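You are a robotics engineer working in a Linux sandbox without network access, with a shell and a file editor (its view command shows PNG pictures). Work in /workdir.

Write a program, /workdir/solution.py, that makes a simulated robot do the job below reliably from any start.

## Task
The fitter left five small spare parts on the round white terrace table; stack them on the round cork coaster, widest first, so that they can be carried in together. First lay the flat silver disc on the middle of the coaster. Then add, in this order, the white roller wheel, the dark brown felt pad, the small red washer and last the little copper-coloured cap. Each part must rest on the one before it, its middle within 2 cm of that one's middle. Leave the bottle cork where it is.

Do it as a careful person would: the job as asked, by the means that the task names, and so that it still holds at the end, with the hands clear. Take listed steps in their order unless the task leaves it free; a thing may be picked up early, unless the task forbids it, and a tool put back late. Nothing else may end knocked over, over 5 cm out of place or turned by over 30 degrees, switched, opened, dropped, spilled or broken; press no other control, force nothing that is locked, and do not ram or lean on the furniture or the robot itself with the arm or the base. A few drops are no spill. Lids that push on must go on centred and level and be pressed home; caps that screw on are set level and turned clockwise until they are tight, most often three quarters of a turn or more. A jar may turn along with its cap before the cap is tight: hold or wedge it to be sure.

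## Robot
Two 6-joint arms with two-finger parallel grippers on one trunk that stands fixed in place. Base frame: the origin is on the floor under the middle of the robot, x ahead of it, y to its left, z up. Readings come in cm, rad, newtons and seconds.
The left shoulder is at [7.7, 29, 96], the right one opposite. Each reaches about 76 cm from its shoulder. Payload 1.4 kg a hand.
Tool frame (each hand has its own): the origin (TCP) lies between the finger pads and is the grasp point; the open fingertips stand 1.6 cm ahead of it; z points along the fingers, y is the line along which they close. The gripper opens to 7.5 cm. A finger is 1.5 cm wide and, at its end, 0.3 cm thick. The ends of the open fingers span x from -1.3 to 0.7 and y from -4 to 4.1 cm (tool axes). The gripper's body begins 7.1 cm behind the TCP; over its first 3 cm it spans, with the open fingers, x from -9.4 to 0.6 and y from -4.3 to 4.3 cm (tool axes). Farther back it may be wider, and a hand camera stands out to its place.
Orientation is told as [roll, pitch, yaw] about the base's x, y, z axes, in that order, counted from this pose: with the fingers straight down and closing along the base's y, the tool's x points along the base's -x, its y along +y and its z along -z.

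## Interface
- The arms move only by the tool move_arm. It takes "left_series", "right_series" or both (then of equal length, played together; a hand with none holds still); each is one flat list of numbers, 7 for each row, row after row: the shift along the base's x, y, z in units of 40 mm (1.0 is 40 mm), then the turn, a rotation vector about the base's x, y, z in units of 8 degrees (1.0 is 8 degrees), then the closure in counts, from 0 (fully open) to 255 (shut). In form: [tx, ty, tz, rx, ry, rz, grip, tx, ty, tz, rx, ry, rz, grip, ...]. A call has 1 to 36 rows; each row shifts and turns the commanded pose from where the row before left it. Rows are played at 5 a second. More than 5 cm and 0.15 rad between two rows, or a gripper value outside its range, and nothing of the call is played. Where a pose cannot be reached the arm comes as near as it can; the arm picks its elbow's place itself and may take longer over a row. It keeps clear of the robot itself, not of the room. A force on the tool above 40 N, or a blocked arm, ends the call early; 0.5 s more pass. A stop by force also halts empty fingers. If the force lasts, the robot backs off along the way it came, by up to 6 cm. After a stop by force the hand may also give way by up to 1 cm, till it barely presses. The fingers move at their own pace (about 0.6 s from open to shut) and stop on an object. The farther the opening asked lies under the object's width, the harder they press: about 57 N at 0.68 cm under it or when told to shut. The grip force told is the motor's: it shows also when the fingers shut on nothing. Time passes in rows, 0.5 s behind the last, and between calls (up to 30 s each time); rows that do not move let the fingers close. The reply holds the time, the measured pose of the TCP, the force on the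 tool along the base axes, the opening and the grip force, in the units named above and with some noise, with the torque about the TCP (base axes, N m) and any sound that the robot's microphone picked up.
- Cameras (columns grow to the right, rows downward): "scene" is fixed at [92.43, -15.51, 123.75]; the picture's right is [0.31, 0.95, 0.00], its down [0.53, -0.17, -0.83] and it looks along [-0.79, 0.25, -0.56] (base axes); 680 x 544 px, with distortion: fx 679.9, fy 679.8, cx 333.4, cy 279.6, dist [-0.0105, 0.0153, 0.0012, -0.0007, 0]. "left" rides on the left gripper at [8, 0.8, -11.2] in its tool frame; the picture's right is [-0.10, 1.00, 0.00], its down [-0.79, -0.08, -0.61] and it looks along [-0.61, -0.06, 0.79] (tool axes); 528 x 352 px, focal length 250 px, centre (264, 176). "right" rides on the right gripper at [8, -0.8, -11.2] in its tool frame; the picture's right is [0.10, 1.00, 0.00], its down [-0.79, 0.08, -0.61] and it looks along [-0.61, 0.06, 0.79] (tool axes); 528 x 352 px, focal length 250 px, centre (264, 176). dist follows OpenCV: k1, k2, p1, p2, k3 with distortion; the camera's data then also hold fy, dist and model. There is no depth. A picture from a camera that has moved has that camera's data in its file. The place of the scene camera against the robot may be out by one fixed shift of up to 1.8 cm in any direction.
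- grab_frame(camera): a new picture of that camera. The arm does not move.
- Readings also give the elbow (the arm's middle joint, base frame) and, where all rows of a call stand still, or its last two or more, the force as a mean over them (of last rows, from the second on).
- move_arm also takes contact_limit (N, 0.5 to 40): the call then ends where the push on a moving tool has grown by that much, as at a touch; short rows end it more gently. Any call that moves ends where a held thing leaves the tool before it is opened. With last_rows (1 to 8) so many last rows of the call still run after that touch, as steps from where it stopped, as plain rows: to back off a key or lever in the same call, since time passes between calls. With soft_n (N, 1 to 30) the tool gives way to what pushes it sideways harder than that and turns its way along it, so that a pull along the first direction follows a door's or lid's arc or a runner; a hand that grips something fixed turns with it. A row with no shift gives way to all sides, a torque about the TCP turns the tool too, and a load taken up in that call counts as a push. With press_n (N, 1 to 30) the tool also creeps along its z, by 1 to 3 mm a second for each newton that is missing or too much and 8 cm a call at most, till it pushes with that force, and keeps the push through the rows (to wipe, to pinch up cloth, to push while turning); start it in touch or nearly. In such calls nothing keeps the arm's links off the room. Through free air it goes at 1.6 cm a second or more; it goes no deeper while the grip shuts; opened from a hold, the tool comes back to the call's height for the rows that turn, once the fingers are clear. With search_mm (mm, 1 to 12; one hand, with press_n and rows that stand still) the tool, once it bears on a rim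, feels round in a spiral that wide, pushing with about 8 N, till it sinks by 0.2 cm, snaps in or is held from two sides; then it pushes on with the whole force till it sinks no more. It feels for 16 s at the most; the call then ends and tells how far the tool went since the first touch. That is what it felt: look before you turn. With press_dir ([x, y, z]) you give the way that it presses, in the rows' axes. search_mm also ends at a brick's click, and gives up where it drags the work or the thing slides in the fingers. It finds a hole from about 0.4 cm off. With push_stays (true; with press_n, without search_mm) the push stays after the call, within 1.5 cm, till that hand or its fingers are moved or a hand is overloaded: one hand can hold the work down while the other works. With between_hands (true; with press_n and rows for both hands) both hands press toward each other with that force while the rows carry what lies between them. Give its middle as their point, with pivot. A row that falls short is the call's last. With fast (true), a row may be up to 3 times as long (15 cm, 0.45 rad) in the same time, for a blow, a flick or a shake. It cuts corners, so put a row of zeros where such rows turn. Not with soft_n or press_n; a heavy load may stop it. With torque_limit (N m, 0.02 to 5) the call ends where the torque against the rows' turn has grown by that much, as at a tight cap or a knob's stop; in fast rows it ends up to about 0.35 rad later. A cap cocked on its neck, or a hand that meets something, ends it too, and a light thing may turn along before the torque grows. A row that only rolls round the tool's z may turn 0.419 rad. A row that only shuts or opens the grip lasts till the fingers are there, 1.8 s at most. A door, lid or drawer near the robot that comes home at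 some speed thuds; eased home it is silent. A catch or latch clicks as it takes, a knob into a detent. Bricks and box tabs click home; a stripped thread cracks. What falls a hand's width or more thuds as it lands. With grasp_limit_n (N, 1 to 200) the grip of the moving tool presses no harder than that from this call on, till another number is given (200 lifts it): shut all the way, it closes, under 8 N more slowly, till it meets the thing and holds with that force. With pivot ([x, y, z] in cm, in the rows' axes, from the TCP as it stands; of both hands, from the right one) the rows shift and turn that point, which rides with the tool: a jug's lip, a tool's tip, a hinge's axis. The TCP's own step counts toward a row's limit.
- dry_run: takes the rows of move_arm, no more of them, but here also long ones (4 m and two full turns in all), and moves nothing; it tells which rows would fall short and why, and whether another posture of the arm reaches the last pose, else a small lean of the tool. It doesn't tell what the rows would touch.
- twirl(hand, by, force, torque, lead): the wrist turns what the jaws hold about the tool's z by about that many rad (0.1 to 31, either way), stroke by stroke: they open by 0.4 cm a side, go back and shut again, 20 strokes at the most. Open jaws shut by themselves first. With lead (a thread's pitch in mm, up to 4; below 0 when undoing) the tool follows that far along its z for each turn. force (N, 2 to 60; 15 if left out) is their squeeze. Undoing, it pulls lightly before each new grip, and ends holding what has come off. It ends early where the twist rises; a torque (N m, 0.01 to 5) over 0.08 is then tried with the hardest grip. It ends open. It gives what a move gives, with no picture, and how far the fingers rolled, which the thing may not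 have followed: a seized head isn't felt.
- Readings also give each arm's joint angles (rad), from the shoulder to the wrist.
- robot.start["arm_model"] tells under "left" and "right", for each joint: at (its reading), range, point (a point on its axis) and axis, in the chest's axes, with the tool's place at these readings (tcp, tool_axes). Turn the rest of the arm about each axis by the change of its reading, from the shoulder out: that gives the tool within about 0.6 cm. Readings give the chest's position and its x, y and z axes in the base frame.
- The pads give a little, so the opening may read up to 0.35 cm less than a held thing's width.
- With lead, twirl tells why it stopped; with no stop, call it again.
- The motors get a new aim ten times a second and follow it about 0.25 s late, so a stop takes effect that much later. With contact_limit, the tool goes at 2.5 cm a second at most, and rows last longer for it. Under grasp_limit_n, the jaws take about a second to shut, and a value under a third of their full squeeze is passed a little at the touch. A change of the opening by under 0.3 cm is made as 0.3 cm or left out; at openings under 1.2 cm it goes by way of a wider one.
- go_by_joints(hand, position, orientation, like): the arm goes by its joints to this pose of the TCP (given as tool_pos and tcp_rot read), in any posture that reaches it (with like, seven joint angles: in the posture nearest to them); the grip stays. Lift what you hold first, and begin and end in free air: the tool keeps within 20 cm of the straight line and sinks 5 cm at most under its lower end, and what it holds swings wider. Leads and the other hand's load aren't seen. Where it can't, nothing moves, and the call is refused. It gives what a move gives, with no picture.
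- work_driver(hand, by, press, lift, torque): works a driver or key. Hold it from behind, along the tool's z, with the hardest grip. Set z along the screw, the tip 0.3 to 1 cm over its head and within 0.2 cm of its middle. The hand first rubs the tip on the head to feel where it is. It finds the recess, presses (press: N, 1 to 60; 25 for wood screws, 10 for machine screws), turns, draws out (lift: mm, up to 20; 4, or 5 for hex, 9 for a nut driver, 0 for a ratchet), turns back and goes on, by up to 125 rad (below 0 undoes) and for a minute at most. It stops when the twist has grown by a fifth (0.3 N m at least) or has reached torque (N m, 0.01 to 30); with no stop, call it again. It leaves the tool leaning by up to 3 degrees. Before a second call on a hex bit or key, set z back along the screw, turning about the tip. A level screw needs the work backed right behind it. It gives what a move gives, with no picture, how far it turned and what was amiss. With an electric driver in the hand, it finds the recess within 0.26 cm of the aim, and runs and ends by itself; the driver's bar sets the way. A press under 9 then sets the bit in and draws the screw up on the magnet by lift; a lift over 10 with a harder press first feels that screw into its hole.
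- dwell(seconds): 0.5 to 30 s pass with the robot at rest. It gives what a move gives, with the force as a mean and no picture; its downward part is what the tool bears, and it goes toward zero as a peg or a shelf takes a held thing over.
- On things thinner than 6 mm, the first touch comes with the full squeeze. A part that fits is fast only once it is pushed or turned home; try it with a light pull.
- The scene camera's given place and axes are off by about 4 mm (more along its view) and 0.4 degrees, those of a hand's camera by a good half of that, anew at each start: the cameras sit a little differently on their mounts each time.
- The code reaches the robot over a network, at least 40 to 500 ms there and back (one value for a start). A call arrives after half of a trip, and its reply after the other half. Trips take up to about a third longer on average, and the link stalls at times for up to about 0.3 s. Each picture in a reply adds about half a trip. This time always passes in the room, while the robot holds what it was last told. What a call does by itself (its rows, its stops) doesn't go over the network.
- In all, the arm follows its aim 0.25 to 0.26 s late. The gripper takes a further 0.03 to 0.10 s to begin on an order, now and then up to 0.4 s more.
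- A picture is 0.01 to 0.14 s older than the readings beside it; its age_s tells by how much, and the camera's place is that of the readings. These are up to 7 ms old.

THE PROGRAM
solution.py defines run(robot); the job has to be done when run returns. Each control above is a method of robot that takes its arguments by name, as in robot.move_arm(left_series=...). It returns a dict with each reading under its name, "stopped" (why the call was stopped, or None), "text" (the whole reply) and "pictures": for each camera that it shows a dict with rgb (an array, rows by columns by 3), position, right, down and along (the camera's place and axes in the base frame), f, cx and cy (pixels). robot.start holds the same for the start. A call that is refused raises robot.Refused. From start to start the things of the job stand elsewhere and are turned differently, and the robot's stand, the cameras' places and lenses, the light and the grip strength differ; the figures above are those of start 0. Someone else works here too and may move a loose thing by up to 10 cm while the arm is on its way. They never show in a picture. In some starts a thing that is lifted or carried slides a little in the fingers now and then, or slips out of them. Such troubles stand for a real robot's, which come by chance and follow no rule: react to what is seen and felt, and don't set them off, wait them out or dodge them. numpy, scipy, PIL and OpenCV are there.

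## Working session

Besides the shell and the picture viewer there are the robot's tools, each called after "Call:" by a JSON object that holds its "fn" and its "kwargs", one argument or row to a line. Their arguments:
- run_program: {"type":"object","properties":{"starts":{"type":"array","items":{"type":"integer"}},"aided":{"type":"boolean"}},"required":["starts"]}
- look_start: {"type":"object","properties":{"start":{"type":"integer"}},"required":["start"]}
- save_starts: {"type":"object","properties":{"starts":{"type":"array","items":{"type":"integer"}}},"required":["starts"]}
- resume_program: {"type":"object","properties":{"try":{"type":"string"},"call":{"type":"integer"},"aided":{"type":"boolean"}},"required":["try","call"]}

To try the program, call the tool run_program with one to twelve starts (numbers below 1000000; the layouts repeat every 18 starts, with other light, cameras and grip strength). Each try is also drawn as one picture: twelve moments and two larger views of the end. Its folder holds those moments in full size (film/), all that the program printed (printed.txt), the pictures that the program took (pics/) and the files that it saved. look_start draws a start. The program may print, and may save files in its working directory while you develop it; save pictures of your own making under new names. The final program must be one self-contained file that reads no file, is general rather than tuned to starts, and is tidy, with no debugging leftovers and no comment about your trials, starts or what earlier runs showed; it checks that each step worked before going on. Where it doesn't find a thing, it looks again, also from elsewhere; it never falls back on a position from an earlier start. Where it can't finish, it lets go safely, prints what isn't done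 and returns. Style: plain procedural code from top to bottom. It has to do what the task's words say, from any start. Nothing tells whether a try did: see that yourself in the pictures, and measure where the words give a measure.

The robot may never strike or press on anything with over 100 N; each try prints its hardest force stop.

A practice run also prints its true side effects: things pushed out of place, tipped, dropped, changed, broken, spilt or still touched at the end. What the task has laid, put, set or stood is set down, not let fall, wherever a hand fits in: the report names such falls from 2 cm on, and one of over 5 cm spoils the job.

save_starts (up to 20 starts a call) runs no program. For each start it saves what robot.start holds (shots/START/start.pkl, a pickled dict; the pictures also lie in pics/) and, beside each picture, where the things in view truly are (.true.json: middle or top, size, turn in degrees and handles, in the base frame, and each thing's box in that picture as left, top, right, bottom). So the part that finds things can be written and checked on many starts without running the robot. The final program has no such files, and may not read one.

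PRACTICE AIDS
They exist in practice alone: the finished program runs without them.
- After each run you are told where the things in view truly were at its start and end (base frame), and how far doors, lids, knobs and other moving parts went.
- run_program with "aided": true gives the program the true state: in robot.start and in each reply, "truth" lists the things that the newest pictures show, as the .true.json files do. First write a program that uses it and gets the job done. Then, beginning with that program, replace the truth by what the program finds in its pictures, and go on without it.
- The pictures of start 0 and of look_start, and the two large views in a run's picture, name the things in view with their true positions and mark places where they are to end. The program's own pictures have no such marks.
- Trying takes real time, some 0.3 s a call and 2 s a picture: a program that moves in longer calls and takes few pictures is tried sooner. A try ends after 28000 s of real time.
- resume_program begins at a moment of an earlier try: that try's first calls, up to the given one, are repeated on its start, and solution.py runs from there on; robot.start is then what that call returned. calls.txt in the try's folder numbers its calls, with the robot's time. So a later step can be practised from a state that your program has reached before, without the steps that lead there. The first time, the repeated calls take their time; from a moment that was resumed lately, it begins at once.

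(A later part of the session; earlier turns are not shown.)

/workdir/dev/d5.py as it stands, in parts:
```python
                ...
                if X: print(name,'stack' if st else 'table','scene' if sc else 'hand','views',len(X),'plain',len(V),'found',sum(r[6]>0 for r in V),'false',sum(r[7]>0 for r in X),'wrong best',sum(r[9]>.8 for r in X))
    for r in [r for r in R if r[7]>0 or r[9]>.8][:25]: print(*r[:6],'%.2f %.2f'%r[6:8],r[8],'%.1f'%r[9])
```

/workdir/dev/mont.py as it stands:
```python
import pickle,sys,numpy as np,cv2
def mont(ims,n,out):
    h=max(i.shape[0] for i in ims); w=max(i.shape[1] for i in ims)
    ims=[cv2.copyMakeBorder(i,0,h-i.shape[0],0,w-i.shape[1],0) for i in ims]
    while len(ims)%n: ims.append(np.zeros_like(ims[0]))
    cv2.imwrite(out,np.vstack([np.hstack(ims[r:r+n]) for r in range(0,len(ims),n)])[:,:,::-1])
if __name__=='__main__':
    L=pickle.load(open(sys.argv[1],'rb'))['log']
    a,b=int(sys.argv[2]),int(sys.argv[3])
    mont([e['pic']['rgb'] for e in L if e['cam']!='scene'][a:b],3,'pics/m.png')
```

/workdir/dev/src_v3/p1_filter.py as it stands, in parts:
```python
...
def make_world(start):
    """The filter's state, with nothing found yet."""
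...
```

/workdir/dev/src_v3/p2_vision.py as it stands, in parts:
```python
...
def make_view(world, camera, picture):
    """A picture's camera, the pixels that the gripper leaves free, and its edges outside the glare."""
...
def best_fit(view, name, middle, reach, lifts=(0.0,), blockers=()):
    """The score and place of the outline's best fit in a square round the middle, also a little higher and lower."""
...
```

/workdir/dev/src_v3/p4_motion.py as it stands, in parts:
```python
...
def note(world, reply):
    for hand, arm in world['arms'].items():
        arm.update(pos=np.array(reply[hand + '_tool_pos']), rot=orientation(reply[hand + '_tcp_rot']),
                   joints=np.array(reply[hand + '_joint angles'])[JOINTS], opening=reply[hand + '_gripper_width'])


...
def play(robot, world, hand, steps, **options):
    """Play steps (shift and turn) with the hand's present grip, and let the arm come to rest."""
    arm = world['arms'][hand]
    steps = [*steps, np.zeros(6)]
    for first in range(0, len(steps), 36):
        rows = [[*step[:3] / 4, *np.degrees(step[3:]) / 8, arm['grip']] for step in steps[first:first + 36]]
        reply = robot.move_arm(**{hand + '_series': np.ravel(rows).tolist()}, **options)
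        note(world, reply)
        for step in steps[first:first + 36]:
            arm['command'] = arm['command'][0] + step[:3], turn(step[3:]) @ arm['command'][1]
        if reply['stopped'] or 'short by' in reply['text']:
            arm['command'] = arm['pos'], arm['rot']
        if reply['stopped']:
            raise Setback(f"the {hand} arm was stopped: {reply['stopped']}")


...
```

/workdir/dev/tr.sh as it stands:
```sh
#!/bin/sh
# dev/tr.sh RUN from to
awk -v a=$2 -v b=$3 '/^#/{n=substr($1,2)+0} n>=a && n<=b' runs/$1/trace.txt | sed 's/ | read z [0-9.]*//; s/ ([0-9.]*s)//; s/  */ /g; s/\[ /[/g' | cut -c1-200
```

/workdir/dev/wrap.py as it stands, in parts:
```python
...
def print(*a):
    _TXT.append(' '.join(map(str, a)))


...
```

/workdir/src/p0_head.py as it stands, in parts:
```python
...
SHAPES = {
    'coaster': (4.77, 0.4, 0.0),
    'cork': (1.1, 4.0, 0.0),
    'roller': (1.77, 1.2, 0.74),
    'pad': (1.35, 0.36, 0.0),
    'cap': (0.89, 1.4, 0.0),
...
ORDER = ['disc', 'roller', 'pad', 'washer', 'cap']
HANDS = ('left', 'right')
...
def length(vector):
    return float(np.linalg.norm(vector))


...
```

```bash
cd /workdir && dev/tr.sh 011_start119 126 136; echo; dev/tr.sh 011_start123 133 149; echo; dev/tr.sh 011_start127 125 139
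```

```text
#126 197s r cmd [0.1 0.01 -1.19] got [0.29 0.13 -0.74] tip [59.81 -5.26] h 1.80 roll 0.1 tilt 34.1 w 3.58 F [1. 0. 2.] g 0 miss [-0.24 -0.03 -1.52]
#127 198s r cmd [-0.2 -0.12 -0.81] got [-0.38 -0.17 -1.04] tip [59.42 -5.44] h 0.76 roll 0.0 tilt 33.5 w 3.58 F [-9. -3. 1.] g 0 miss [0.19 -0.03 -0.48]
#128 look right z 73.84 coaster 0.61 cap 0.83 cork 0.88 pad 0.74 | h 0.76 roll 0.0 miss [0.18 -0.09 -0.48]
#129 200s r cmd [0.19 -0. -0.29] got [-0.03 -0.07 -0.57] tip [59.38 -5.47] h 0.19 roll -0.0 tilt 33.1 w 3.58 F [-5. -2. 1.] g 0 miss [0.25 -0.03 0.09]
#130 201s r cmd [-0.07 -0.08 0.42] got [0.02 0. -0.03] tip [59.4 -5.46] h 0.16 roll 0.1 tilt 33.3 w 3.58 F [2. 1. 1.] g 0 miss [0.22 -0.02 0.12]
#131 look right z 73.82 coaster 0.65 cap 0.80 cork 0.82 pad 0.76 | h 0.11 roll 0.1 miss [0.23 -0.09 0.17]
#132 205s r cmd [0. 0. 0.] got [0.03 -0.1 -0.11] tip [59.41 -5.51] h -0.01 roll -0.1 tilt 33.3 w 1.79 F [-1. -1. -0.] g 15 miss [0.24 0.02 0.28]
#133 207s r cmd [0.3 0.14 2.52] got [-0.13 -0.09 1.23] tip [59.26 -5.61] h 1.22 roll -0.1 tilt 32.9 w 1.79 F [2. 1. -3.] g 15 miss [-7.71 7.82 1.55]
#134 look right z 73.81 coaster 0.62 cork 0.82 pad 0.79 | h 1.16 roll -0.1 miss [-7.63 7.81 1.62] held 0.80 [0.19 0.02 0. ] near 0.80
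#135 210s r cmd [-10.16 3.77 2.9 ] got [-9.81 3.77 3.47] tip [49.37 -1.83] h 4.57 roll 0.0 tilt 33.9 w 1.79 F [4. 2. -2.] g 14 miss [-0.31 0.19 -1.88]
#136 look right z 73.81 coaster 0.94 cork 0.85 disc 0.94 roller 0.81 pad 0.91 washer 0.80 | h 4.66 roll 0.1 miss [-0.3 0.21 -1.96] held 0.73 [-0.25 -0.14 0. ] near 0.73

#133 163s r cmd [0.28 -0.06 0.86] got [-0.04 -0.01 -0.18] tip [61.18 -8.79] h 0.35 roll 0.0 tilt 31.4 w 3.56 F [2. 0. -0.] g 0 miss [-0.09 0.14 -0.08]
#134 look right z 73.52 coaster 0.61 cork 0.86 cap 0.85 roller 0.68 | h 0.33 roll -0.1 miss [-0.02 0.15 -0.07]
#135 166s r cmd [0. 0. 0.] got [-0.01 0.01 -0.04] tip [61.1 -8.82] h 0.29 roll 0.0 tilt 31.3 w 1.76 F [-1. -0. 0.] g 13 miss [-0.01 0.13 -0.03]
#136 168s r cmd [0.31 0.11 2.52] got [-0.19 -0.1 1.19] tip [60.88 -8.93] h 1.48 roll -0.0 tilt 30.5 w 1.76 F [0. 0. -3.] g 14
#137 look right z 73.52 coaster 0.60 cork 0.91 roller 0.70 pad 0.71 | h 1.46 roll -0.2 miss [-9.57 6.47 1.69] held 0.96 [-0.02 0.02 0. ] near 0.96
#138 171s r cmd [-11.25 2.61 3. ] got [-10.86 2.74 3.79] tip [50. -6.25] h 5.24 roll 0.0 tilt 31.8 w 1.76 F [4. 2. -2.] g 10 miss [-0.42 0.07 -2.1 ]
#139 look right z 73.50 coaster 0.96 disc 0.93 roller 0.77 pad 0.94 washer 0.82 | h 5.37 roll -0.0 miss [-0.55 0.17 -2.23] held 0.96 [0.14 0.1 0. ] near 0.96
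#140 172s r cmd [-0.59 -0.04 -1.16] got [-0.53 0.04 -0.63] tip [49.61 -6.22] h 4.75 roll 0.2 tilt 31.8 w 1.76 F [-3. -2. 0.] g 11 miss [-0.11 -0.05 -1.61]
#141 173s r cmd [-0.06 -0.08 -0.85] got [0.17 0.06 0.02] tip [49.8 -6.16] h 4.77 roll 0.1 tilt 32.2 w 1.76 F [0. -1. 1.] g 11 miss [-0.3 -0.02 -1.63]
#142 look right z 73.49 coaster 0.93 disc 0.94 roller 0.74 pad 0.94 washer 0.86 | h 4.86 roll -0.0 miss [-0.35 0.01 -1.72] held 0.96 [0. 0. 0.] near 0.96
#143 175s r cmd [-0.28 -0.14 -0.9 ] got [-0.42 -0.23 -1.09] tip [49.38 -6.41] h 3.76 roll -0.2 tilt 30.9 w 1.76 F [-3. -2. 2.] g 10 miss [0.18 0.02 -0.61]
#144 176s r cmd [0.14 0.09 -0.36] got [0.03 -0.01 -0.41] tip [49.41 -6.42] h 3.35 roll -0.1 tilt 30.9 w 1.76 F [-1. -1. 2.] g 11 miss [0.16 0.04 -0.2 ]
#145 look right z 73.48 coaster 0.96 disc 0.94 roller 0.76 pad 0.89 | h 3.32 roll -0.2 miss [0.17 0.05 -0.18] held 0.81 [0.04 0.04 0. ] near 0.81
#146 177s r cmd [-0.03 -0.12 0.39] got [0. -0.08 0.04] tip [49.4 -6.5] h 3.36 roll -0.1 tilt 30.9 w 1.76 F [0. -1. 0.] g 11 miss [0.19 0.1 -0.23]
#147 179s r cmd [0. 0. 0.] got [0. 0.01 0. ] tip [49.4 -6.49] h 3.36 roll -0.1 tilt 30.9 w 2.80 F [2. 1. 1.] g 0 miss [0.19 0.09 -0.23]
#148 181s r cmd [0.25 0.13 3.76] got [-0.13 -0.04 2.51] tip [49.26 -6.55] h 5.86 roll -0.1 tilt 30.8 w 2.80 F [0. -1. -2.] g 0
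#149 look right z 73.48 coaster 0.96 cork 0.62 disc 0.94 roller 0.79 pad 0.96 cap 0.80 | h 5.81 roll -0.2 miss [-0.17 -0.11 -2.69]
** stacked disc [0. -0.04 0.08] roller [0.02 0.06 -0. ] pad [-0.47 -0.51 -0.01] washer [0.1 0.35 0.03] cap [-0.38 -0.39 -0. ]

#125 192s r cmd [0. 0. 0.] got [0.03 0.01 -0.02] tip [47.07 -18.4 ] h 0.26 roll 0.1 tilt -0.1 w 1.80 F [2. 1. -0.] g 13 miss [0.06 0.01 0.03]
#126 194s r cmd [0.31 0.09 2.27] got [-0.08 0. 1.45] tip [46.97 -18.4 ] h 1.71 roll 0.2 tilt -0.3 w 1.80 F [5. 1. -2.] g 12
#127 look right z 73.72 coaster 0.58 cork 0.73 | h 1.65 roll 0.0 miss [-9.37 6.07 1.4 ] held 0.82 [0.01 0.13 0. ] near 0.83
#128 198s r cmd [-10.7 3.28 2.72] got [-10.41 3.23 3.23] tip [36.69 -15.4 ] h 4.82 roll -0.1 tilt 0.4 w 1.80 F [3. 1. -2.] g 13 miss [-0.25 0.18 -1.81]
#129 look right z 73.73 coaster 0.96 disc 0.94 roller 0.75 pad 0.96 washer 0.82 | h 4.85 roll 0.1 miss [-0.2 0.1 -1.84] held 0.78 [0.02 0. 0. ] near 0.78
#130 200s r cmd [-0.24 0.02 -0.98] got [-0.08 0.07 -0.43] tip [36.57 -15.27] h 4.41 roll 0.1 tilt 0.9 w 1.80 F [-1. -1. 1.] g 13 miss [-0.19 0.01 -1.42]
#131 202s r cmd [-0.16 -0.05 -0.77] got [-0.02 0.02 -0.56] tip [36.55 -15.26] h 3.86 roll -0.0 tilt 0.7 w 1.80 F [-1. -1. 1.] g 13 miss [-0.18 -0. -0.86]
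#132 look right z 73.72 coaster 0.95 disc 0.95 roller 0.78 pad 0.95 washer 0.73 | h 3.92 roll -0.0 miss [-0.23 -0.04 -0.92] held 0.78 [0. -0.04 0. ] near 0.78
#133 204s r cmd [-0.16 -0.08 -0.51] got [-0.25 -0.1 -0.48] tip [36.3 -15.32] h 3.45 roll -0.1 tilt -0.2 w 1.80 F [-2. -1. 1.] g 12 miss [0.09 -0.02 -0.42]
#134 205s r cmd [0.08 0.02 -0.26] got [-0.05 -0.03 -0.29] tip [36.24 -15.36] h 3.17 roll -0.1 tilt -0.3 w 1.80 F [-2. -0. 1.] g 12 miss [0.15 -0.01 -0.13]
#135 look right z 73.74 coaster 0.94 disc 0.96 roller 0.77 pad 0.94 | h 3.18 roll 0.0 miss [0.15 -0.06 -0.15] held 0.77 [0.08 -0.06 0. ] near 0.77
#136 207s r cmd [-0.08 0.05 0.4 ] got [0.01 -0. 0.02] tip [36.24 -15.32] h 3.20 roll -0.1 tilt -0.3 w 1.80 F [-1. -2. 1.] g 13 miss [0.1 0.03 -0.19]
#137 209s r cmd [0. 0. 0.] got [-0.01 0.02 0. ] tip [36.23 -15.3 ] h 3.20 roll -0.1 tilt -0.3 w 2.81 F [-1. -1. 0.] g 0 miss [0.1 0. -0.19]
#138 211s r cmd [0.25 0.12 3.52] got [-0.07 -0.07 2.86] tip [36.12 -15.37] h 6.06 roll -0.1 tilt -0.7 w 2.81 F [0. -0. -3.] g 0
#139 look right z 73.76 coaster 0.95 disc 0.93 roller 0.77 pad 0.94 cap 0.76 | h 6.07 roll 0.0 miss [-0.34 0.31 -3.06]
** stacked disc [0.07 -0.08 0.04] roller [0.12 0.04 0.04] pad [-0.56 0.08 -0. ] washer [0.54 -0.02 0. ] cap [-0.62 0. -0. ]
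```

```bash
cd /workdir && cat dev/zoom.py; python3 dev/zoom.py cap 011_start119:131,134,136,139,142,147
```

```text
# python3 dev/zoom.py name RUN:call,call RUN:call ...   zoom on one thing; top row raw, below with overlay
from lib import *
name=sys.argv[1]; ims=[]; ov=[]
for spec in sys.argv[2:]:
    run_,cs=spec.split(':'); calls=[int(c) for c in cs.split(',')]
    L=pickle.load(open(glob.glob(f'runs/{run_}/log.pkl')[0],'rb'))['log']; last=None
    for i,(k,a,r) in enumerate(L):
        if k=='view' and name in a['places']: last=a['places'][name]
        if k=='view' and a['n'] in calls:
            j=max(j for j in range(i) if L[j][0]=='grab_frame'); pic=L[j][2]['pictures'][a['camera']]
            v=dict(a,rgb=pic['rgb']); c=project(v,last); half=max(4.5,SHAPES[name][0]*1.5)*v['focal'][0]/length(last-v['eye']); K=150/half
            M=np.array([[K,0,150-K*c[0]],[0,K,150-K*c[1]]]); im=cv2.warpAffine(pic['rgb'],M,(300,300),flags=cv2.INTER_CUBIC); o=im.copy()
            for n,b in a['places'].items():
                if (b-v['eye'])@v['axes'][:,2]<3: continue
                for u in project(v,outline(v,n,b)[0]+b):
                    if abs(u).max()<2000: cv2.circle(o,tuple((M@np.r_[u,1]).round().astype(int).tolist()),1,(0,220,0) if n in a['seen'] else (255,0,255),-1)
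            cv2.putText(im,run_[-3:]+' #'+str(a['n']),(4,16),0,.55,(255,0,0),2); ims.append(np.vstack([im,o]))
mont(ims,5,'pics/m.png')
```

View /workdir/pics/m.png

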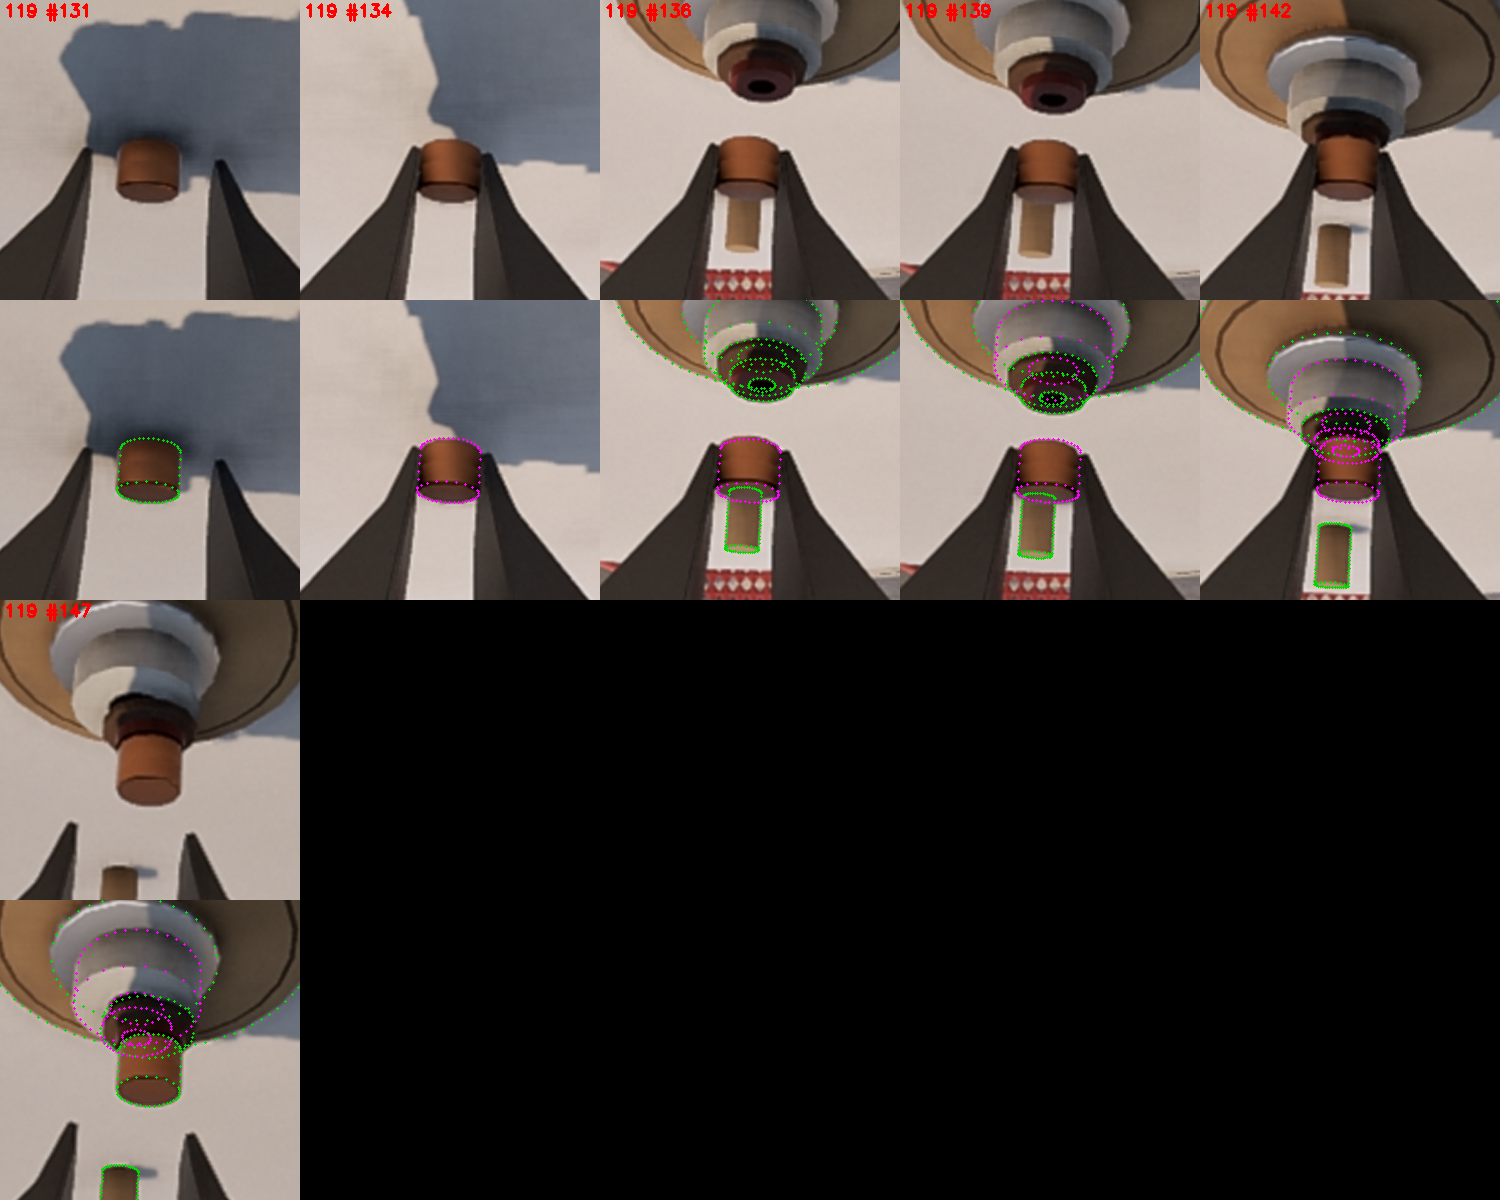

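```bash
cd /workdir && cat > dev/e4.py <<'E'
# shift of stack members across each release, from pictures
from lib import *
import re
from multiprocessing import Pool
def one(run_):
    cv2.setNumThreads(1); out=[]
    D=pickle.load(open(run_,'rb')); s=D['start']; w=make_world(s); note(w,s); V={}
    for k,a,r in D['log']:
        if k=='move_arm': note(w,r)
        if k=='grab_frame': pic=r['pictures'][a['camera']]
        if k=='view': V[a['n']]=(a,pic,{h:dict(w['arms'][h]) for h in HANDS})
    T=open(run_.replace('log.pkl','trace.txt')).read().split('\n')
    def fits(n,names):
        a,pic,arms=V[n]; w['arms']=arms; v=make_view(w,a['camera'],pic); v.update(eye=a['eye'],axes=a['axes']); P=dict(a['places']); R={}
        for m in reversed(names):
            sc,P[m]=best_fit(v,m,P[m],.8,(0.,),[(o,P[o]) for o in P if o!=m and not(o=='washer' and 'cap' in P and length(P['cap']-P[o])<1.5)]); R[m]=P[m][:2] if sc>.6 else np.full(2,np.nan)
        return R
    for i,l in enumerate(T):
        if l.startswith('** stacked'):
            names=re.findall(r'(\w+) \[',l)
            if len(names)<2 or 'look' not in T[i-1] or ' cmd ' not in T[i-4]: continue
            n=int(T[i-1].split()[0][1:]); ns=sorted(V); b=ns[ns.index(n)-2]
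            gap=[-float(re.search(r'miss \[(.*)\]',T[j]).group(1).split()[2]) for j in (i-4,i-3)]
            low=[m for m in names[:-1] if m!='washer']
            try: A,B=fits(b,low),fits(n,low)
            except KeyError: continue
            out.append((names[-1],gap[0],gap[1],run_[5:17],n,{m:B[m]-A[m] for m in low}))
    return out
with Pool(2) as p: R=sum(p.map(one,sorted(glob.glob('runs/'+sys.argv[1]+'/log.pkl')),1),[])
for name in ORDER[1:]:
    X=sorted([r for r in R if r[0]==name],key=lambda r:r[1]); print(name, ' '.join('%.2f:%.1f'%(r[1],np.nanmax([length(v) for v in r[5].values()])) for r in X))
    for r in X:
        if np.nanmax([length(v) for v in r[5].values()])>.25: print('    %.2f %.2f'%r[1:3],*r[3:5],*['%s %s'%kv for kv in r[5].items()])
E
OMP_NUM_THREADS=1 python3 dev/e4.py '0[01][8901]*'
```

```text
multiprocessing.pool.RemoteTraceback: 
"""
Traceback (most recent call last):
  File "/workdir/dev/e4.py", line 23, in one
    gap=[-float(re.search(r'miss \[(.*)\]',T[j]).group(1).split()[2]) for j in (i-4,i-3)]
                ^^^^^^^^^^^^^^^^^^^^^^^^^^^^^^^^^^^^^^
AttributeError: 'NoneType' object has no attribute 'group'
"""

The above exception was the direct cause of the following exception:

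Traceback (most recent call last):
  File "/workdir/dev/e4.py", line 29, in <module>
    with Pool(2) as p: R=sum(p.map(one,sorted(glob.glob('runs/'+sys.argv[1]+'/log.pkl')),1),[])
                             ~~~~~^^^^^^^^^^^^^^^^^^^^^^^^^^^^^^^^^^^^^^^^^^^^^^^^^^^^^^^^^
AttributeError: 'NoneType' object has no attribute 'group'
```

```bash
cd /workdir && sed -i "s/or ' cmd ' not in T\[i-4\]: continue/or ' cmd ' not in T[i-4] or 'miss' not in T[i-4] or 'miss' not in T[i-3]: continue/" dev/e4.py && OMP_NUM_THREADS=1 python3 dev/e4.py '0[01][8901]*' 2>&1 | tail -50
```

```text
roller 0.05:0.1 0.06:0.0 0.06:0.1 0.07:0.1 0.08:0.0 0.09:0.0 0.09:0.1 0.09:0.1 0.09:0.0 0.09:0.1 0.10:0.0 0.10:0.0 0.11:0.1 0.11:0.1 0.11:0.1 0.12:0.0 0.13:0.1 0.13:0.0 0.15:0.1 0.15:0.0 0.17:0.1 0.18:0.1 0.20:0.1 0.21:0.1 0.22:0.1 0.22:0.1 0.23:0.0 0.26:0.0 0.26:0.1 0.28:0.1 0.34:0.1 0.35:0.0
pad -0.12:0.1 -0.12:0.1 -0.07:0.1 -0.05:0.2 -0.04:0.0 0.00:0.7 0.01:0.8 0.02:0.1 0.04:0.1 0.05:0.4 0.07:0.1 0.07:0.1 0.08:0.5 0.08:0.1 0.09:0.6 0.10:0.6 0.11:0.1 0.11:0.1 0.12:0.1 0.16:0.5 0.17:0.0 0.17:0.3 0.18:0.2 0.19:0.1 0.20:0.2 0.20:0.2 0.22:0.0 0.23:0.1 0.38:0.1 0.40:1.1
    0.00 0.00 010_start116 179 disc [-0.06  0.01] roller [0.57 0.36]
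    0.01 -0.09 010_start114 86 disc [-0.15  0.01] roller [-0.47  0.66]
    0.05 0.04 011_start124 88 disc [-0.01 -0.04] roller [ 0.33 -0.16]
    0.08 0.10 011_start118 89 disc [ 0.02 -0.04] roller [-0.14 -0.43]
    0.09 0.10 011_start130 88 disc [-0.03  0.08] roller [-0.49  0.34]
    0.10 0.11 009_start104 93 disc [ 0.04 -0.  ] roller [ 0.52 -0.33]
    0.16 0.16 011_start126 91 disc [nan nan] roller [-0.21  0.5 ]
    0.17 0.10 010_start111 90 disc [nan nan] roller [-0.   -0.28]
    0.40 0.40 009_start100 100 disc [-0.03  0.  ] roller [-0.86  0.63]
washer -0.05:0.2 -0.03:0.1 -0.01:0.1 -0.00:0.1 -0.00:0.0 0.03:0.3 0.04:0.5 0.05:0.1 0.06:0.7 0.07:0.1 0.07:0.1 0.07:0.1 0.07:0.5 0.09:0.2 0.09:0.1 0.10:0.1 0.10:0.4 0.12:0.0 0.12:1.0 0.14:0.1 0.14:0.3 0.14:0.1 0.14:0.1 0.14:0.1 0.15:1.2 0.15:0.0 0.18:0.1 0.19:0.1 0.20:0.2 0.23:0.0 0.25:0.0 0.25:0.5 0.32:0.1
    0.03 0.04 011_start122 123 disc [-0.   -0.02] roller [0.03 0.07] pad [0.34 0.01]
    0.04 0.02 010_start107 119 disc [ 0.03 -0.07] roller [-0.21  0.25] pad [-0.29  0.36]
    0.06 0.07 010_start106 121 disc [-0.03 -0.06] roller [-0.7  -0.07] pad [-0.04  0.01]
    0.07 0.07 011_start121 117 disc [-0.09 -0.04] roller [-0.32  0.36] pad [-0.01  0.01]
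    0.10 0.09 011_start124 118 disc [-0.13 -0.06] roller [-0.41  0.  ] pad [-0.07  0.02]
    0.12 0.06 011_start123 122 disc [-0.02  0.01] roller [0.78 0.64] pad [0.01 0.  ]
    0.14 0.10 008_start2/l 114 disc [0.03 0.03] roller [-0.17  0.2 ] pad [ 0.   -0.03]
    0.15 0.06 009_start104 123 disc [0.01 0.03] roller [ 0.81 -0.87] pad [-0.02  0.07]
    0.25 0.27 011_start126 120 disc [nan nan] roller [-0.23  0.49] pad [-0.03  0.01]
cap -0.01:0.1 0.01:0.1 0.01:0.1 0.03:0.0 0.04:0.1 0.05:0.1 0.06:0.0 0.07:0.3 0.07:0.1 0.08:0.1 0.10:0.1 0.10:0.1 0.10:0.1 0.12:0.2 0.12:0.1 0.13:0.0 0.13:0.1 0.14:0.0 0.15:0.1 0.15:0.0 0.17:0.1 0.17:1.2 0.19:0.6 0.20:0.0 0.21:0.1 0.22:0.2 0.22:0.6 0.23:0.4 0.25:0.2 0.32:0.0
    0.07 0.07 010_start106 148 disc [-0.02  0.01] roller [-0.08 -0.29] pad [0.03 0.06]
    0.17 0.15 011_start124 145 disc [-0.01  0.03] roller [-0.96  0.74] pad [-0.04 -0.01]
    0.19 0.19 011_start127 139 disc [0.18 0.01] roller [-0.28  0.55] pad [-0.34  0.  ]
    0.22 0.22 011_start119 147 disc [-0.07 -0.13] roller [nan nan] pad [0.14 0.55]
    0.23 0.23 011_start123 149 disc [0.02 0.07] roller [0.05 0.08] pad [-0.23 -0.28]
```

```bash
cd /workdir && cat > dev/e5.py <<'E'
# covered parts: near vs far fit scores
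from lib import *
from multiprocessing import Pool
def one(run_):
    cv2.setNumThreads(1); out=[]
    if any(x in run_ for x in ('112','116','126','111')): return out
    D=pickle.load(open(run_,'rb')); s=D['start']; w=make_world(s); note(w,s)
    for k,a,r in D['log']:
        if k=='move_arm': note(w,r)
        if k=='grab_frame': pic=r['pictures'][a['camera']]
        if k=='view' and 'coaster' in a['seen']:
            P=a['places']; st=['coaster']
            for n in ORDER:
                if n in P and length((P[n]-P[st[-1]])[:2])<1.2 and abs(P[n][2]-P[st[-1]][2]-SHAPES[st[-1]][1])<.5: st.append(n)
                else: break
            if len(st)<2: continue
            v=make_view(w,a['camera'],pic); v.update(eye=a['eye'],axes=a['axes'])
            for m in st[1:]:
                B=[(o,P[o]) for o in P if o!=m]; near=best_fit(v,m,P[m],.12,(0.,),B); far=best_fit(v,m,P[m],1.2,(0.,),B)
                out.append((m,m!=st[-1],a['camera']=='scene',near[0],far[0],length(far[1]-P[m]),run_[5:17],a['n']))
    return out
with Pool(2) as p: R=sum(p.map(one,sorted(glob.glob('runs/'+sys.argv[1]+'/log.pkl')),1),[])
for m in ORDER:
  for cov in (False,True):
    for sc in (False,True):
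        X=np.array([r[3:6] for r in R if r[:3]==(m,cov,sc) and r[3]>0])
        if len(X):
            F=X[X[:,2]>.45]; print(m,'covered' if cov else 'top','scene' if sc else 'hand',len(X),'near',np.percentile(X[:,0],[0,10,50,100]),'false',len(F),np.percentile(F[:,1],[50,90,100]) if len(F) else '', 'gain',np.percentile(F[:,1]-F[:,0],[50,90,100]) if len(F) else '')
E
OMP_NUM_THREADS=1 python3 dev/e5.py '0[01][8901]*' 2>&1 | tail -50; dev/tr.sh 011_start126 141 185
```

```text
disc top hand 291 near [0.   0.78 0.93 0.98] false 8 [0.38 0.47 0.51] gain [0.16 0.28 0.37]
disc top scene 7 near [0.95 0.96 0.97 0.98] false 0  gain 
disc covered hand 740 near [0.02 0.55 0.93 0.98] false 24 [0.53 0.74 0.86] gain [0.06 0.23 0.4 ]
disc covered scene 46 near [0.86 0.91 0.94 0.95] false 0  gain 
roller top hand 176 near [0.01 0.19 0.79 0.96] false 32 [0.29 0.65 0.73] gain [0.07 0.19 0.21]
roller covered hand 465 near [0.07 0.5  0.73 0.97] false 74 [0.67 0.8  0.89] gain [0.1  0.32 0.5 ]
roller covered scene 36 near [0.6  0.66 0.7  0.84] false 21 [0.8  0.82 0.83] gain [0.11 0.13 0.15]
pad top hand 239 near [0.08 0.65 0.94 0.99] false 30 [0.69 0.86 0.9 ] gain [0.08 0.11 0.15]
pad covered hand 263 near [0.06 0.51 0.93 0.98] false 46 [0.62 0.81 0.97] gain [0.14 0.39 0.51]
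pad covered scene 42 near [0.66 0.84 0.95 0.98] false 2 [0.81 0.89 0.91] gain [0.12 0.22 0.25]
washer top hand 183 near [0.02 0.14 0.77 0.93] false 60 [0.43 0.51 0.55] gain [0.23 0.33 0.4 ]
washer top scene 6 near [0.25 0.25 0.27 0.48] false 6 [0.5  0.51 0.51] gain [0.22 0.25 0.26]
washer covered hand 4 near [0.5  0.51 0.59 0.87] false 3 [0.68 0.89 0.94] gain [0.14 0.27 0.3 ]
washer covered scene 1 near [0.71 0.71 0.71 0.71] false 1 [0.72 0.72 0.72] gain [0. 0. 0.]
cap top hand 84 near [0.41 0.44 0.66 0.88] false 20 [0.56 0.6  0.63] gain [0.06 0.11 0.19]
cap top scene 40 near [0.48 0.49 0.62 0.77] false 2 [0.5 0.5 0.5] gain [-0.02 -0.02 -0.01]
#141 SLID? cap 0.90 [0.14 0.27 0. ] near 0.90
#141 look right z 73.60 coaster 0.97 disc 0.87 pad 0.95 washer 0.84 | h 4.16 roll -0.1 miss [-0.19 0.07 -1.13] held 0.90 [0.14 0.27 0. ] near 0.90
#142 236s r cmd [-0.2 -0.02 -0.62] got [-0.2 -0.1 -0.3] tip [44.42 1.92] h 3.86 roll -0.2 tilt 28.9 w 1.78 F [-3. -3. 2.] g 15 miss [0.03 0.07 -0.85]
#143 238s r cmd [-0. 0.07 -0.47] got [-0.08 0.14 -0.55] tip [44.32 2.04] h 3.31 roll -0.2 tilt 28.4 w 1.78 F [-3. -3. 1.] g 15 miss [0.03 -0.09 -0.29]
#144 look right z 73.60 coaster 0.95 disc 0.84 pad 0.94 | h 3.37 roll -0.2 miss [0.02 -0.09 -0.35] held 0.79 [0.1 0.01 0. ] near 0.80
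#145 240s r cmd [0.01 -0.04 -0.25] got [0.13 0.14 -0.07] tip [44.46 2.21] h 3.30 roll 0.3 tilt 28.9 w 1.78 F [-1. -1. 1.] g 15 miss [-0.22 -0.08 -0.33]
#146 241s r cmd [0.19 0.11 0.46] got [0.05 0.01 0.03] tip [44.52 2.22] h 3.33 roll 0.1 tilt 29.0 w 1.78 F [-1. -1. 0.] g 16 miss [-0.27 -0.05 -0.36]
#147 243s r cmd [0. 0. 0.] got [0.01 -0.01 0. ] tip [44.53 2.21] h 3.33 roll 0.1 tilt 29.0 w 2.77 F [-0. -0. 0.] g 0 miss [-0.27 -0.04 -0.36]
#148 245s r cmd [0.21 0.17 3.78] got [-0.11 -0.1 2.61] tip [44.4 2.12] h 5.94 roll 0.2 tilt 28.7 w 2.77 F [-0. -1. -3.] g 0
#149 look right z 73.59 coaster 0.95 cork 0.59 disc 0.91 cap 0.79 | h 5.91 roll 0.4 miss [0.98 0.4 -2.93]
Setback: the cap does not lie on the middle of the washer
== cap: left tilt 9 swing 0 at [45.08 3.15 76.37] level 2.78 tip_shift [-0.17 -0.05 0.15]
#150 250s r cmd [-17.96 -43.58 18.56] got [-17.8 -43.17 19.48] tip [25.84 -40.41] h 25.63 roll -0.0 tilt 9.6 w 2.77 F [-2. 1. -2.] g 0
#151 255s l cmd [18.74 -37.89 -16.37] got [18.79 -37.56 -15.57] tip [44.79 3.69] h 9.87 roll -0.0 tilt 9.9 w 7.46 F [-5. 3. 0.] g 0 miss [0.1 -0.28 -6.8 ]
#152 look left z 73.57 coaster 0.94 cork 0.93 disc 0.79 roller 0.73 cap 0.79 | h 10.02 roll -0.0 miss [0.08 -0.39 -6.96]
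#153 258s l cmd [-0.15 -0.42 -4.76] got [-0.09 -0.53 -4.79] tip [44.75 3.31] h 5.24 roll 0.1 tilt 8.6 w 4.46 F [-10. 7. 1.] g 0 miss [-0.09 0.05 -2.17]
#154 look left z 73.56 coaster 0.93 cork 0.93 disc 0.89 cap 0.69 | h 5.13 roll 0.0 miss [-0.17 0.01 -2.07]
#155 260s l cmd [-0.14 0.1 -1.08] got [-0.1 0.04 -0.74] tip [44.75 3.35] h 4.39 roll -0.1 tilt 9.0 w 3.56 F [1. 1. 1.] g 0 miss [-0.07 0.03 -1.33]
#156 262s l cmd [-0.05 0.05 -0.71] got [-0.06 0. -0.68] tip [44.69 3.34] h 3.71 roll -0.1 tilt 9.2 w 3.56 F [-0. 0. 1.] g 0 miss [-0.03 0.06 -0.65]
#157 look left z 73.56 coaster 0.96 cork 0.93 disc 0.95 roller 0.68 cap 0.76 | h 3.70 roll -0.1 miss [-0.02 0.06 -0.64]
#158 264s l cmd [0.02 0.05 -0.37] got [-0.15 0.14 -0.54] tip [44.52 3.51] h 3.17 roll -0.2 tilt 8.7 w 3.56 F [-5. 3. 1.] g 0 miss [0.21 0.03 -0.1 ]
#159 265s l cmd [0.08 -0.02 0.54] got [0.09 -0.08 0.06] tip [44.62 3.43] h 3.22 roll -0.1 tilt 8.9 w 3.56 F [2. -1. 0.] g 0 miss [0.08 0.04 -0.16]
#160 look left z 73.56 coaster 0.95 cork 0.93 disc 0.95 roller 0.72 cap 0.76 | h 3.15 roll -0.1 miss [0.1 0.06 -0.09]
#161 269s l cmd [0. 0. 0.] got [0.02 0.01 0.02] tip [44.62 3.43] h 3.18 roll -0.1 tilt 8.9 w 1.78 F [3. -2. -0.] g 14 miss [0.08 0.04 -0.11]
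#162 271s l cmd [0.23 -0.16 2.33] got [-0.19 0.17 1.34] tip [44.41 3.59] h 4.52 roll -0.1 tilt 8.6 w 1.78 F [1. -0. -2.] g 15 miss [0.58 -1.18 -1.33]
#163 look left z 73.56 coaster 0.95 cork 0.93 disc 0.95 | h 4.55 roll -0.2 miss [0.6 -1.12 -1.36] held 0.87 [-0.02 -0.1 0. ] near 0.87
#164 274s l cmd [-0.13 -1.19 -0.07] got [0.24 -1.44 1.12] tip [44.67 2.1 ] h 5.63 roll -0.2 tilt 10.3 w 1.78 F [-5. 4. -1.] g 14 miss [-0.5 0.01 -2.48]
#165 look left z 73.56 coaster 0.93 cork 0.93 disc 0.94 -washer 0.33 | h 5.71 roll -0.1 miss [-0.49 -0.11 -2.56] held 0.70 [0.12 0.04 0. ] near 0.71
#166 look scene z 73.55 coaster 0.96 cork 0.92 disc 0.92 -washer 0.30
#167 277s l cmd [0.19 -0.14 1.75] got [0. 0. 0.76] tip [44.7 2.18] h 6.46 roll -0.1 tilt 9.9 w 1.78 F [-1. 1. -2.] g 14 miss [-0.52 -0.2 -3.34]
#168 look left z 73.55 coaster 0.93 cork 0.93 disc 0.87 -washer 0.31 | h 6.44 roll -0.1 miss [-0.48 -0.24 -3.32] held 0.74 [0. 0.02 0. ] near 0.74
Setback: the washer is not where it was
#169 280s l cmd [-0.09 1.2 -2.03] got [-0.3 0.76 -1.63] tip [44.37 3.02] h 4.83 roll -0.1 tilt 9.1 w 1.78 F [1. -1. -1.] g 14 miss [-0.09 0.49 -1.69]
#170 282s l cmd [0.21 0.44 -0.9 ] got [0.34 0.41 -0.46] tip [44.71 3.41] h 4.37 roll -0.0 tilt 9.5 w 1.78 F [3. -1. 0.] g 15 miss [-0.15 -0.05 -1.24]
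#171 283s l cmd [-0.13 0.03 -0.67] got [0. 0.02 -0.34] tip [44.72 3.44] h 4.03 roll 0.1 tilt 9.5 w 1.78 F [-5. 3. 0.] g 14 miss [-0.13 -0.07 -0.9 ]
#172 look left z 73.57 coaster 0.92 cork 0.93 disc 0.95 | h 4.06 roll 0.0 miss [-0.17 0.13 -0.94] held 0.88 [-0.14 -0.11 0. ] near 0.88
#173 286s l cmd [0.08 0.31 -0.51] got [0.04 0.22 -0.65] tip [44.66 3.49] h 3.42 roll -0.0 tilt 8.9 w 1.78 F [-5. 2. 0.] g 14 miss [-0.01 0.1 -0.26]
#174 287s l cmd [0.04 0.09 -0.11] got [0. 0.01 -0.02] tip [44.66 3.5 ] h 3.40 roll -0.0 tilt 8.9 w 1.78 F [-4. 2. 1.] g 14 miss [-0. 0.09 -0.24]
#175 look left z 73.58 coaster 0.95 cork 0.93 | h 3.39 roll 0.0 miss [0.01 0.09 -0.25] held 0.83 [0.04 0. 0. ] near 0.83
#176 290s l cmd [0.02 0.06 -0.12] got [0.15 0.06 -0.18] tip [44.8 3.55] h 3.20 roll -0.1 tilt 9.2 w 1.78 F [4. -4. 1.] g 14 miss [-0.12 -0.07 -0.08]
#177 291s l cmd [-0.02 -0.36 0.37] got [-0.03 -0.08 -0.03] tip [44.77 3.47] h 3.17 roll -0.1 tilt 9.3 w 1.78 F [0. 0. -0.] g 15 miss [-0.15 0.01 -0.05]
#178 293s l cmd [0. 0. 0.] got [0. 0. 0.] tip [44.77 3.47] h 3.17 roll -0.1 tilt 9.3 w 2.77 F [-0. 0. 0.] g 0 miss [-0.15 0.01 -0.05]
#179 295s l cmd [0.23 -0.15 3.73] got [-0.06 -0.02 2.78] tip [44.7 3.43] h 5.95 roll -0.1 tilt 9.2 w 2.77 F [1. -0. -2.] g 0 miss [-0.1 0.09 -2.81]
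#180 look left z 73.57 coaster 0.96 cork 0.93 roller 0.61 pad 0.00 cap 0.72 | h 5.89 roll 0.0 miss [0.07 0.01 -2.77]
#181 301s l cmd [-19.1 38.17 18.81] got [-18.83 37.87 19.43] tip [25.93 40.51] h 25.37 roll 0.1 tilt 9.1 w 2.77 F [1. -1. -2.] g 0
#182 look scene z 73.57 coaster 0.98 cork 0.92 disc 0.90 pad 0.94 cap 0.75
#183 306s r cmd [11.15 37.45 -11.3 ] got [11.23 36.96 -10.88] tip [37.11 -4.64] h 14.76 roll -0.4 tilt 6.0 w 7.49 F [-4. -4. -0.] g 0
#184 look right z 73.57 coaster 0.97 cork 0.87 disc 0.93 -cap 0.53
#185 310s r cmd [10.65 -13.01 -0.61] got [10.59 -12.73 -0.44] tip [47.55 -16.99] h 14.51 roll 0.1 tilt 5.7 w 7.49 F [1. 1. 0.] g 0
```

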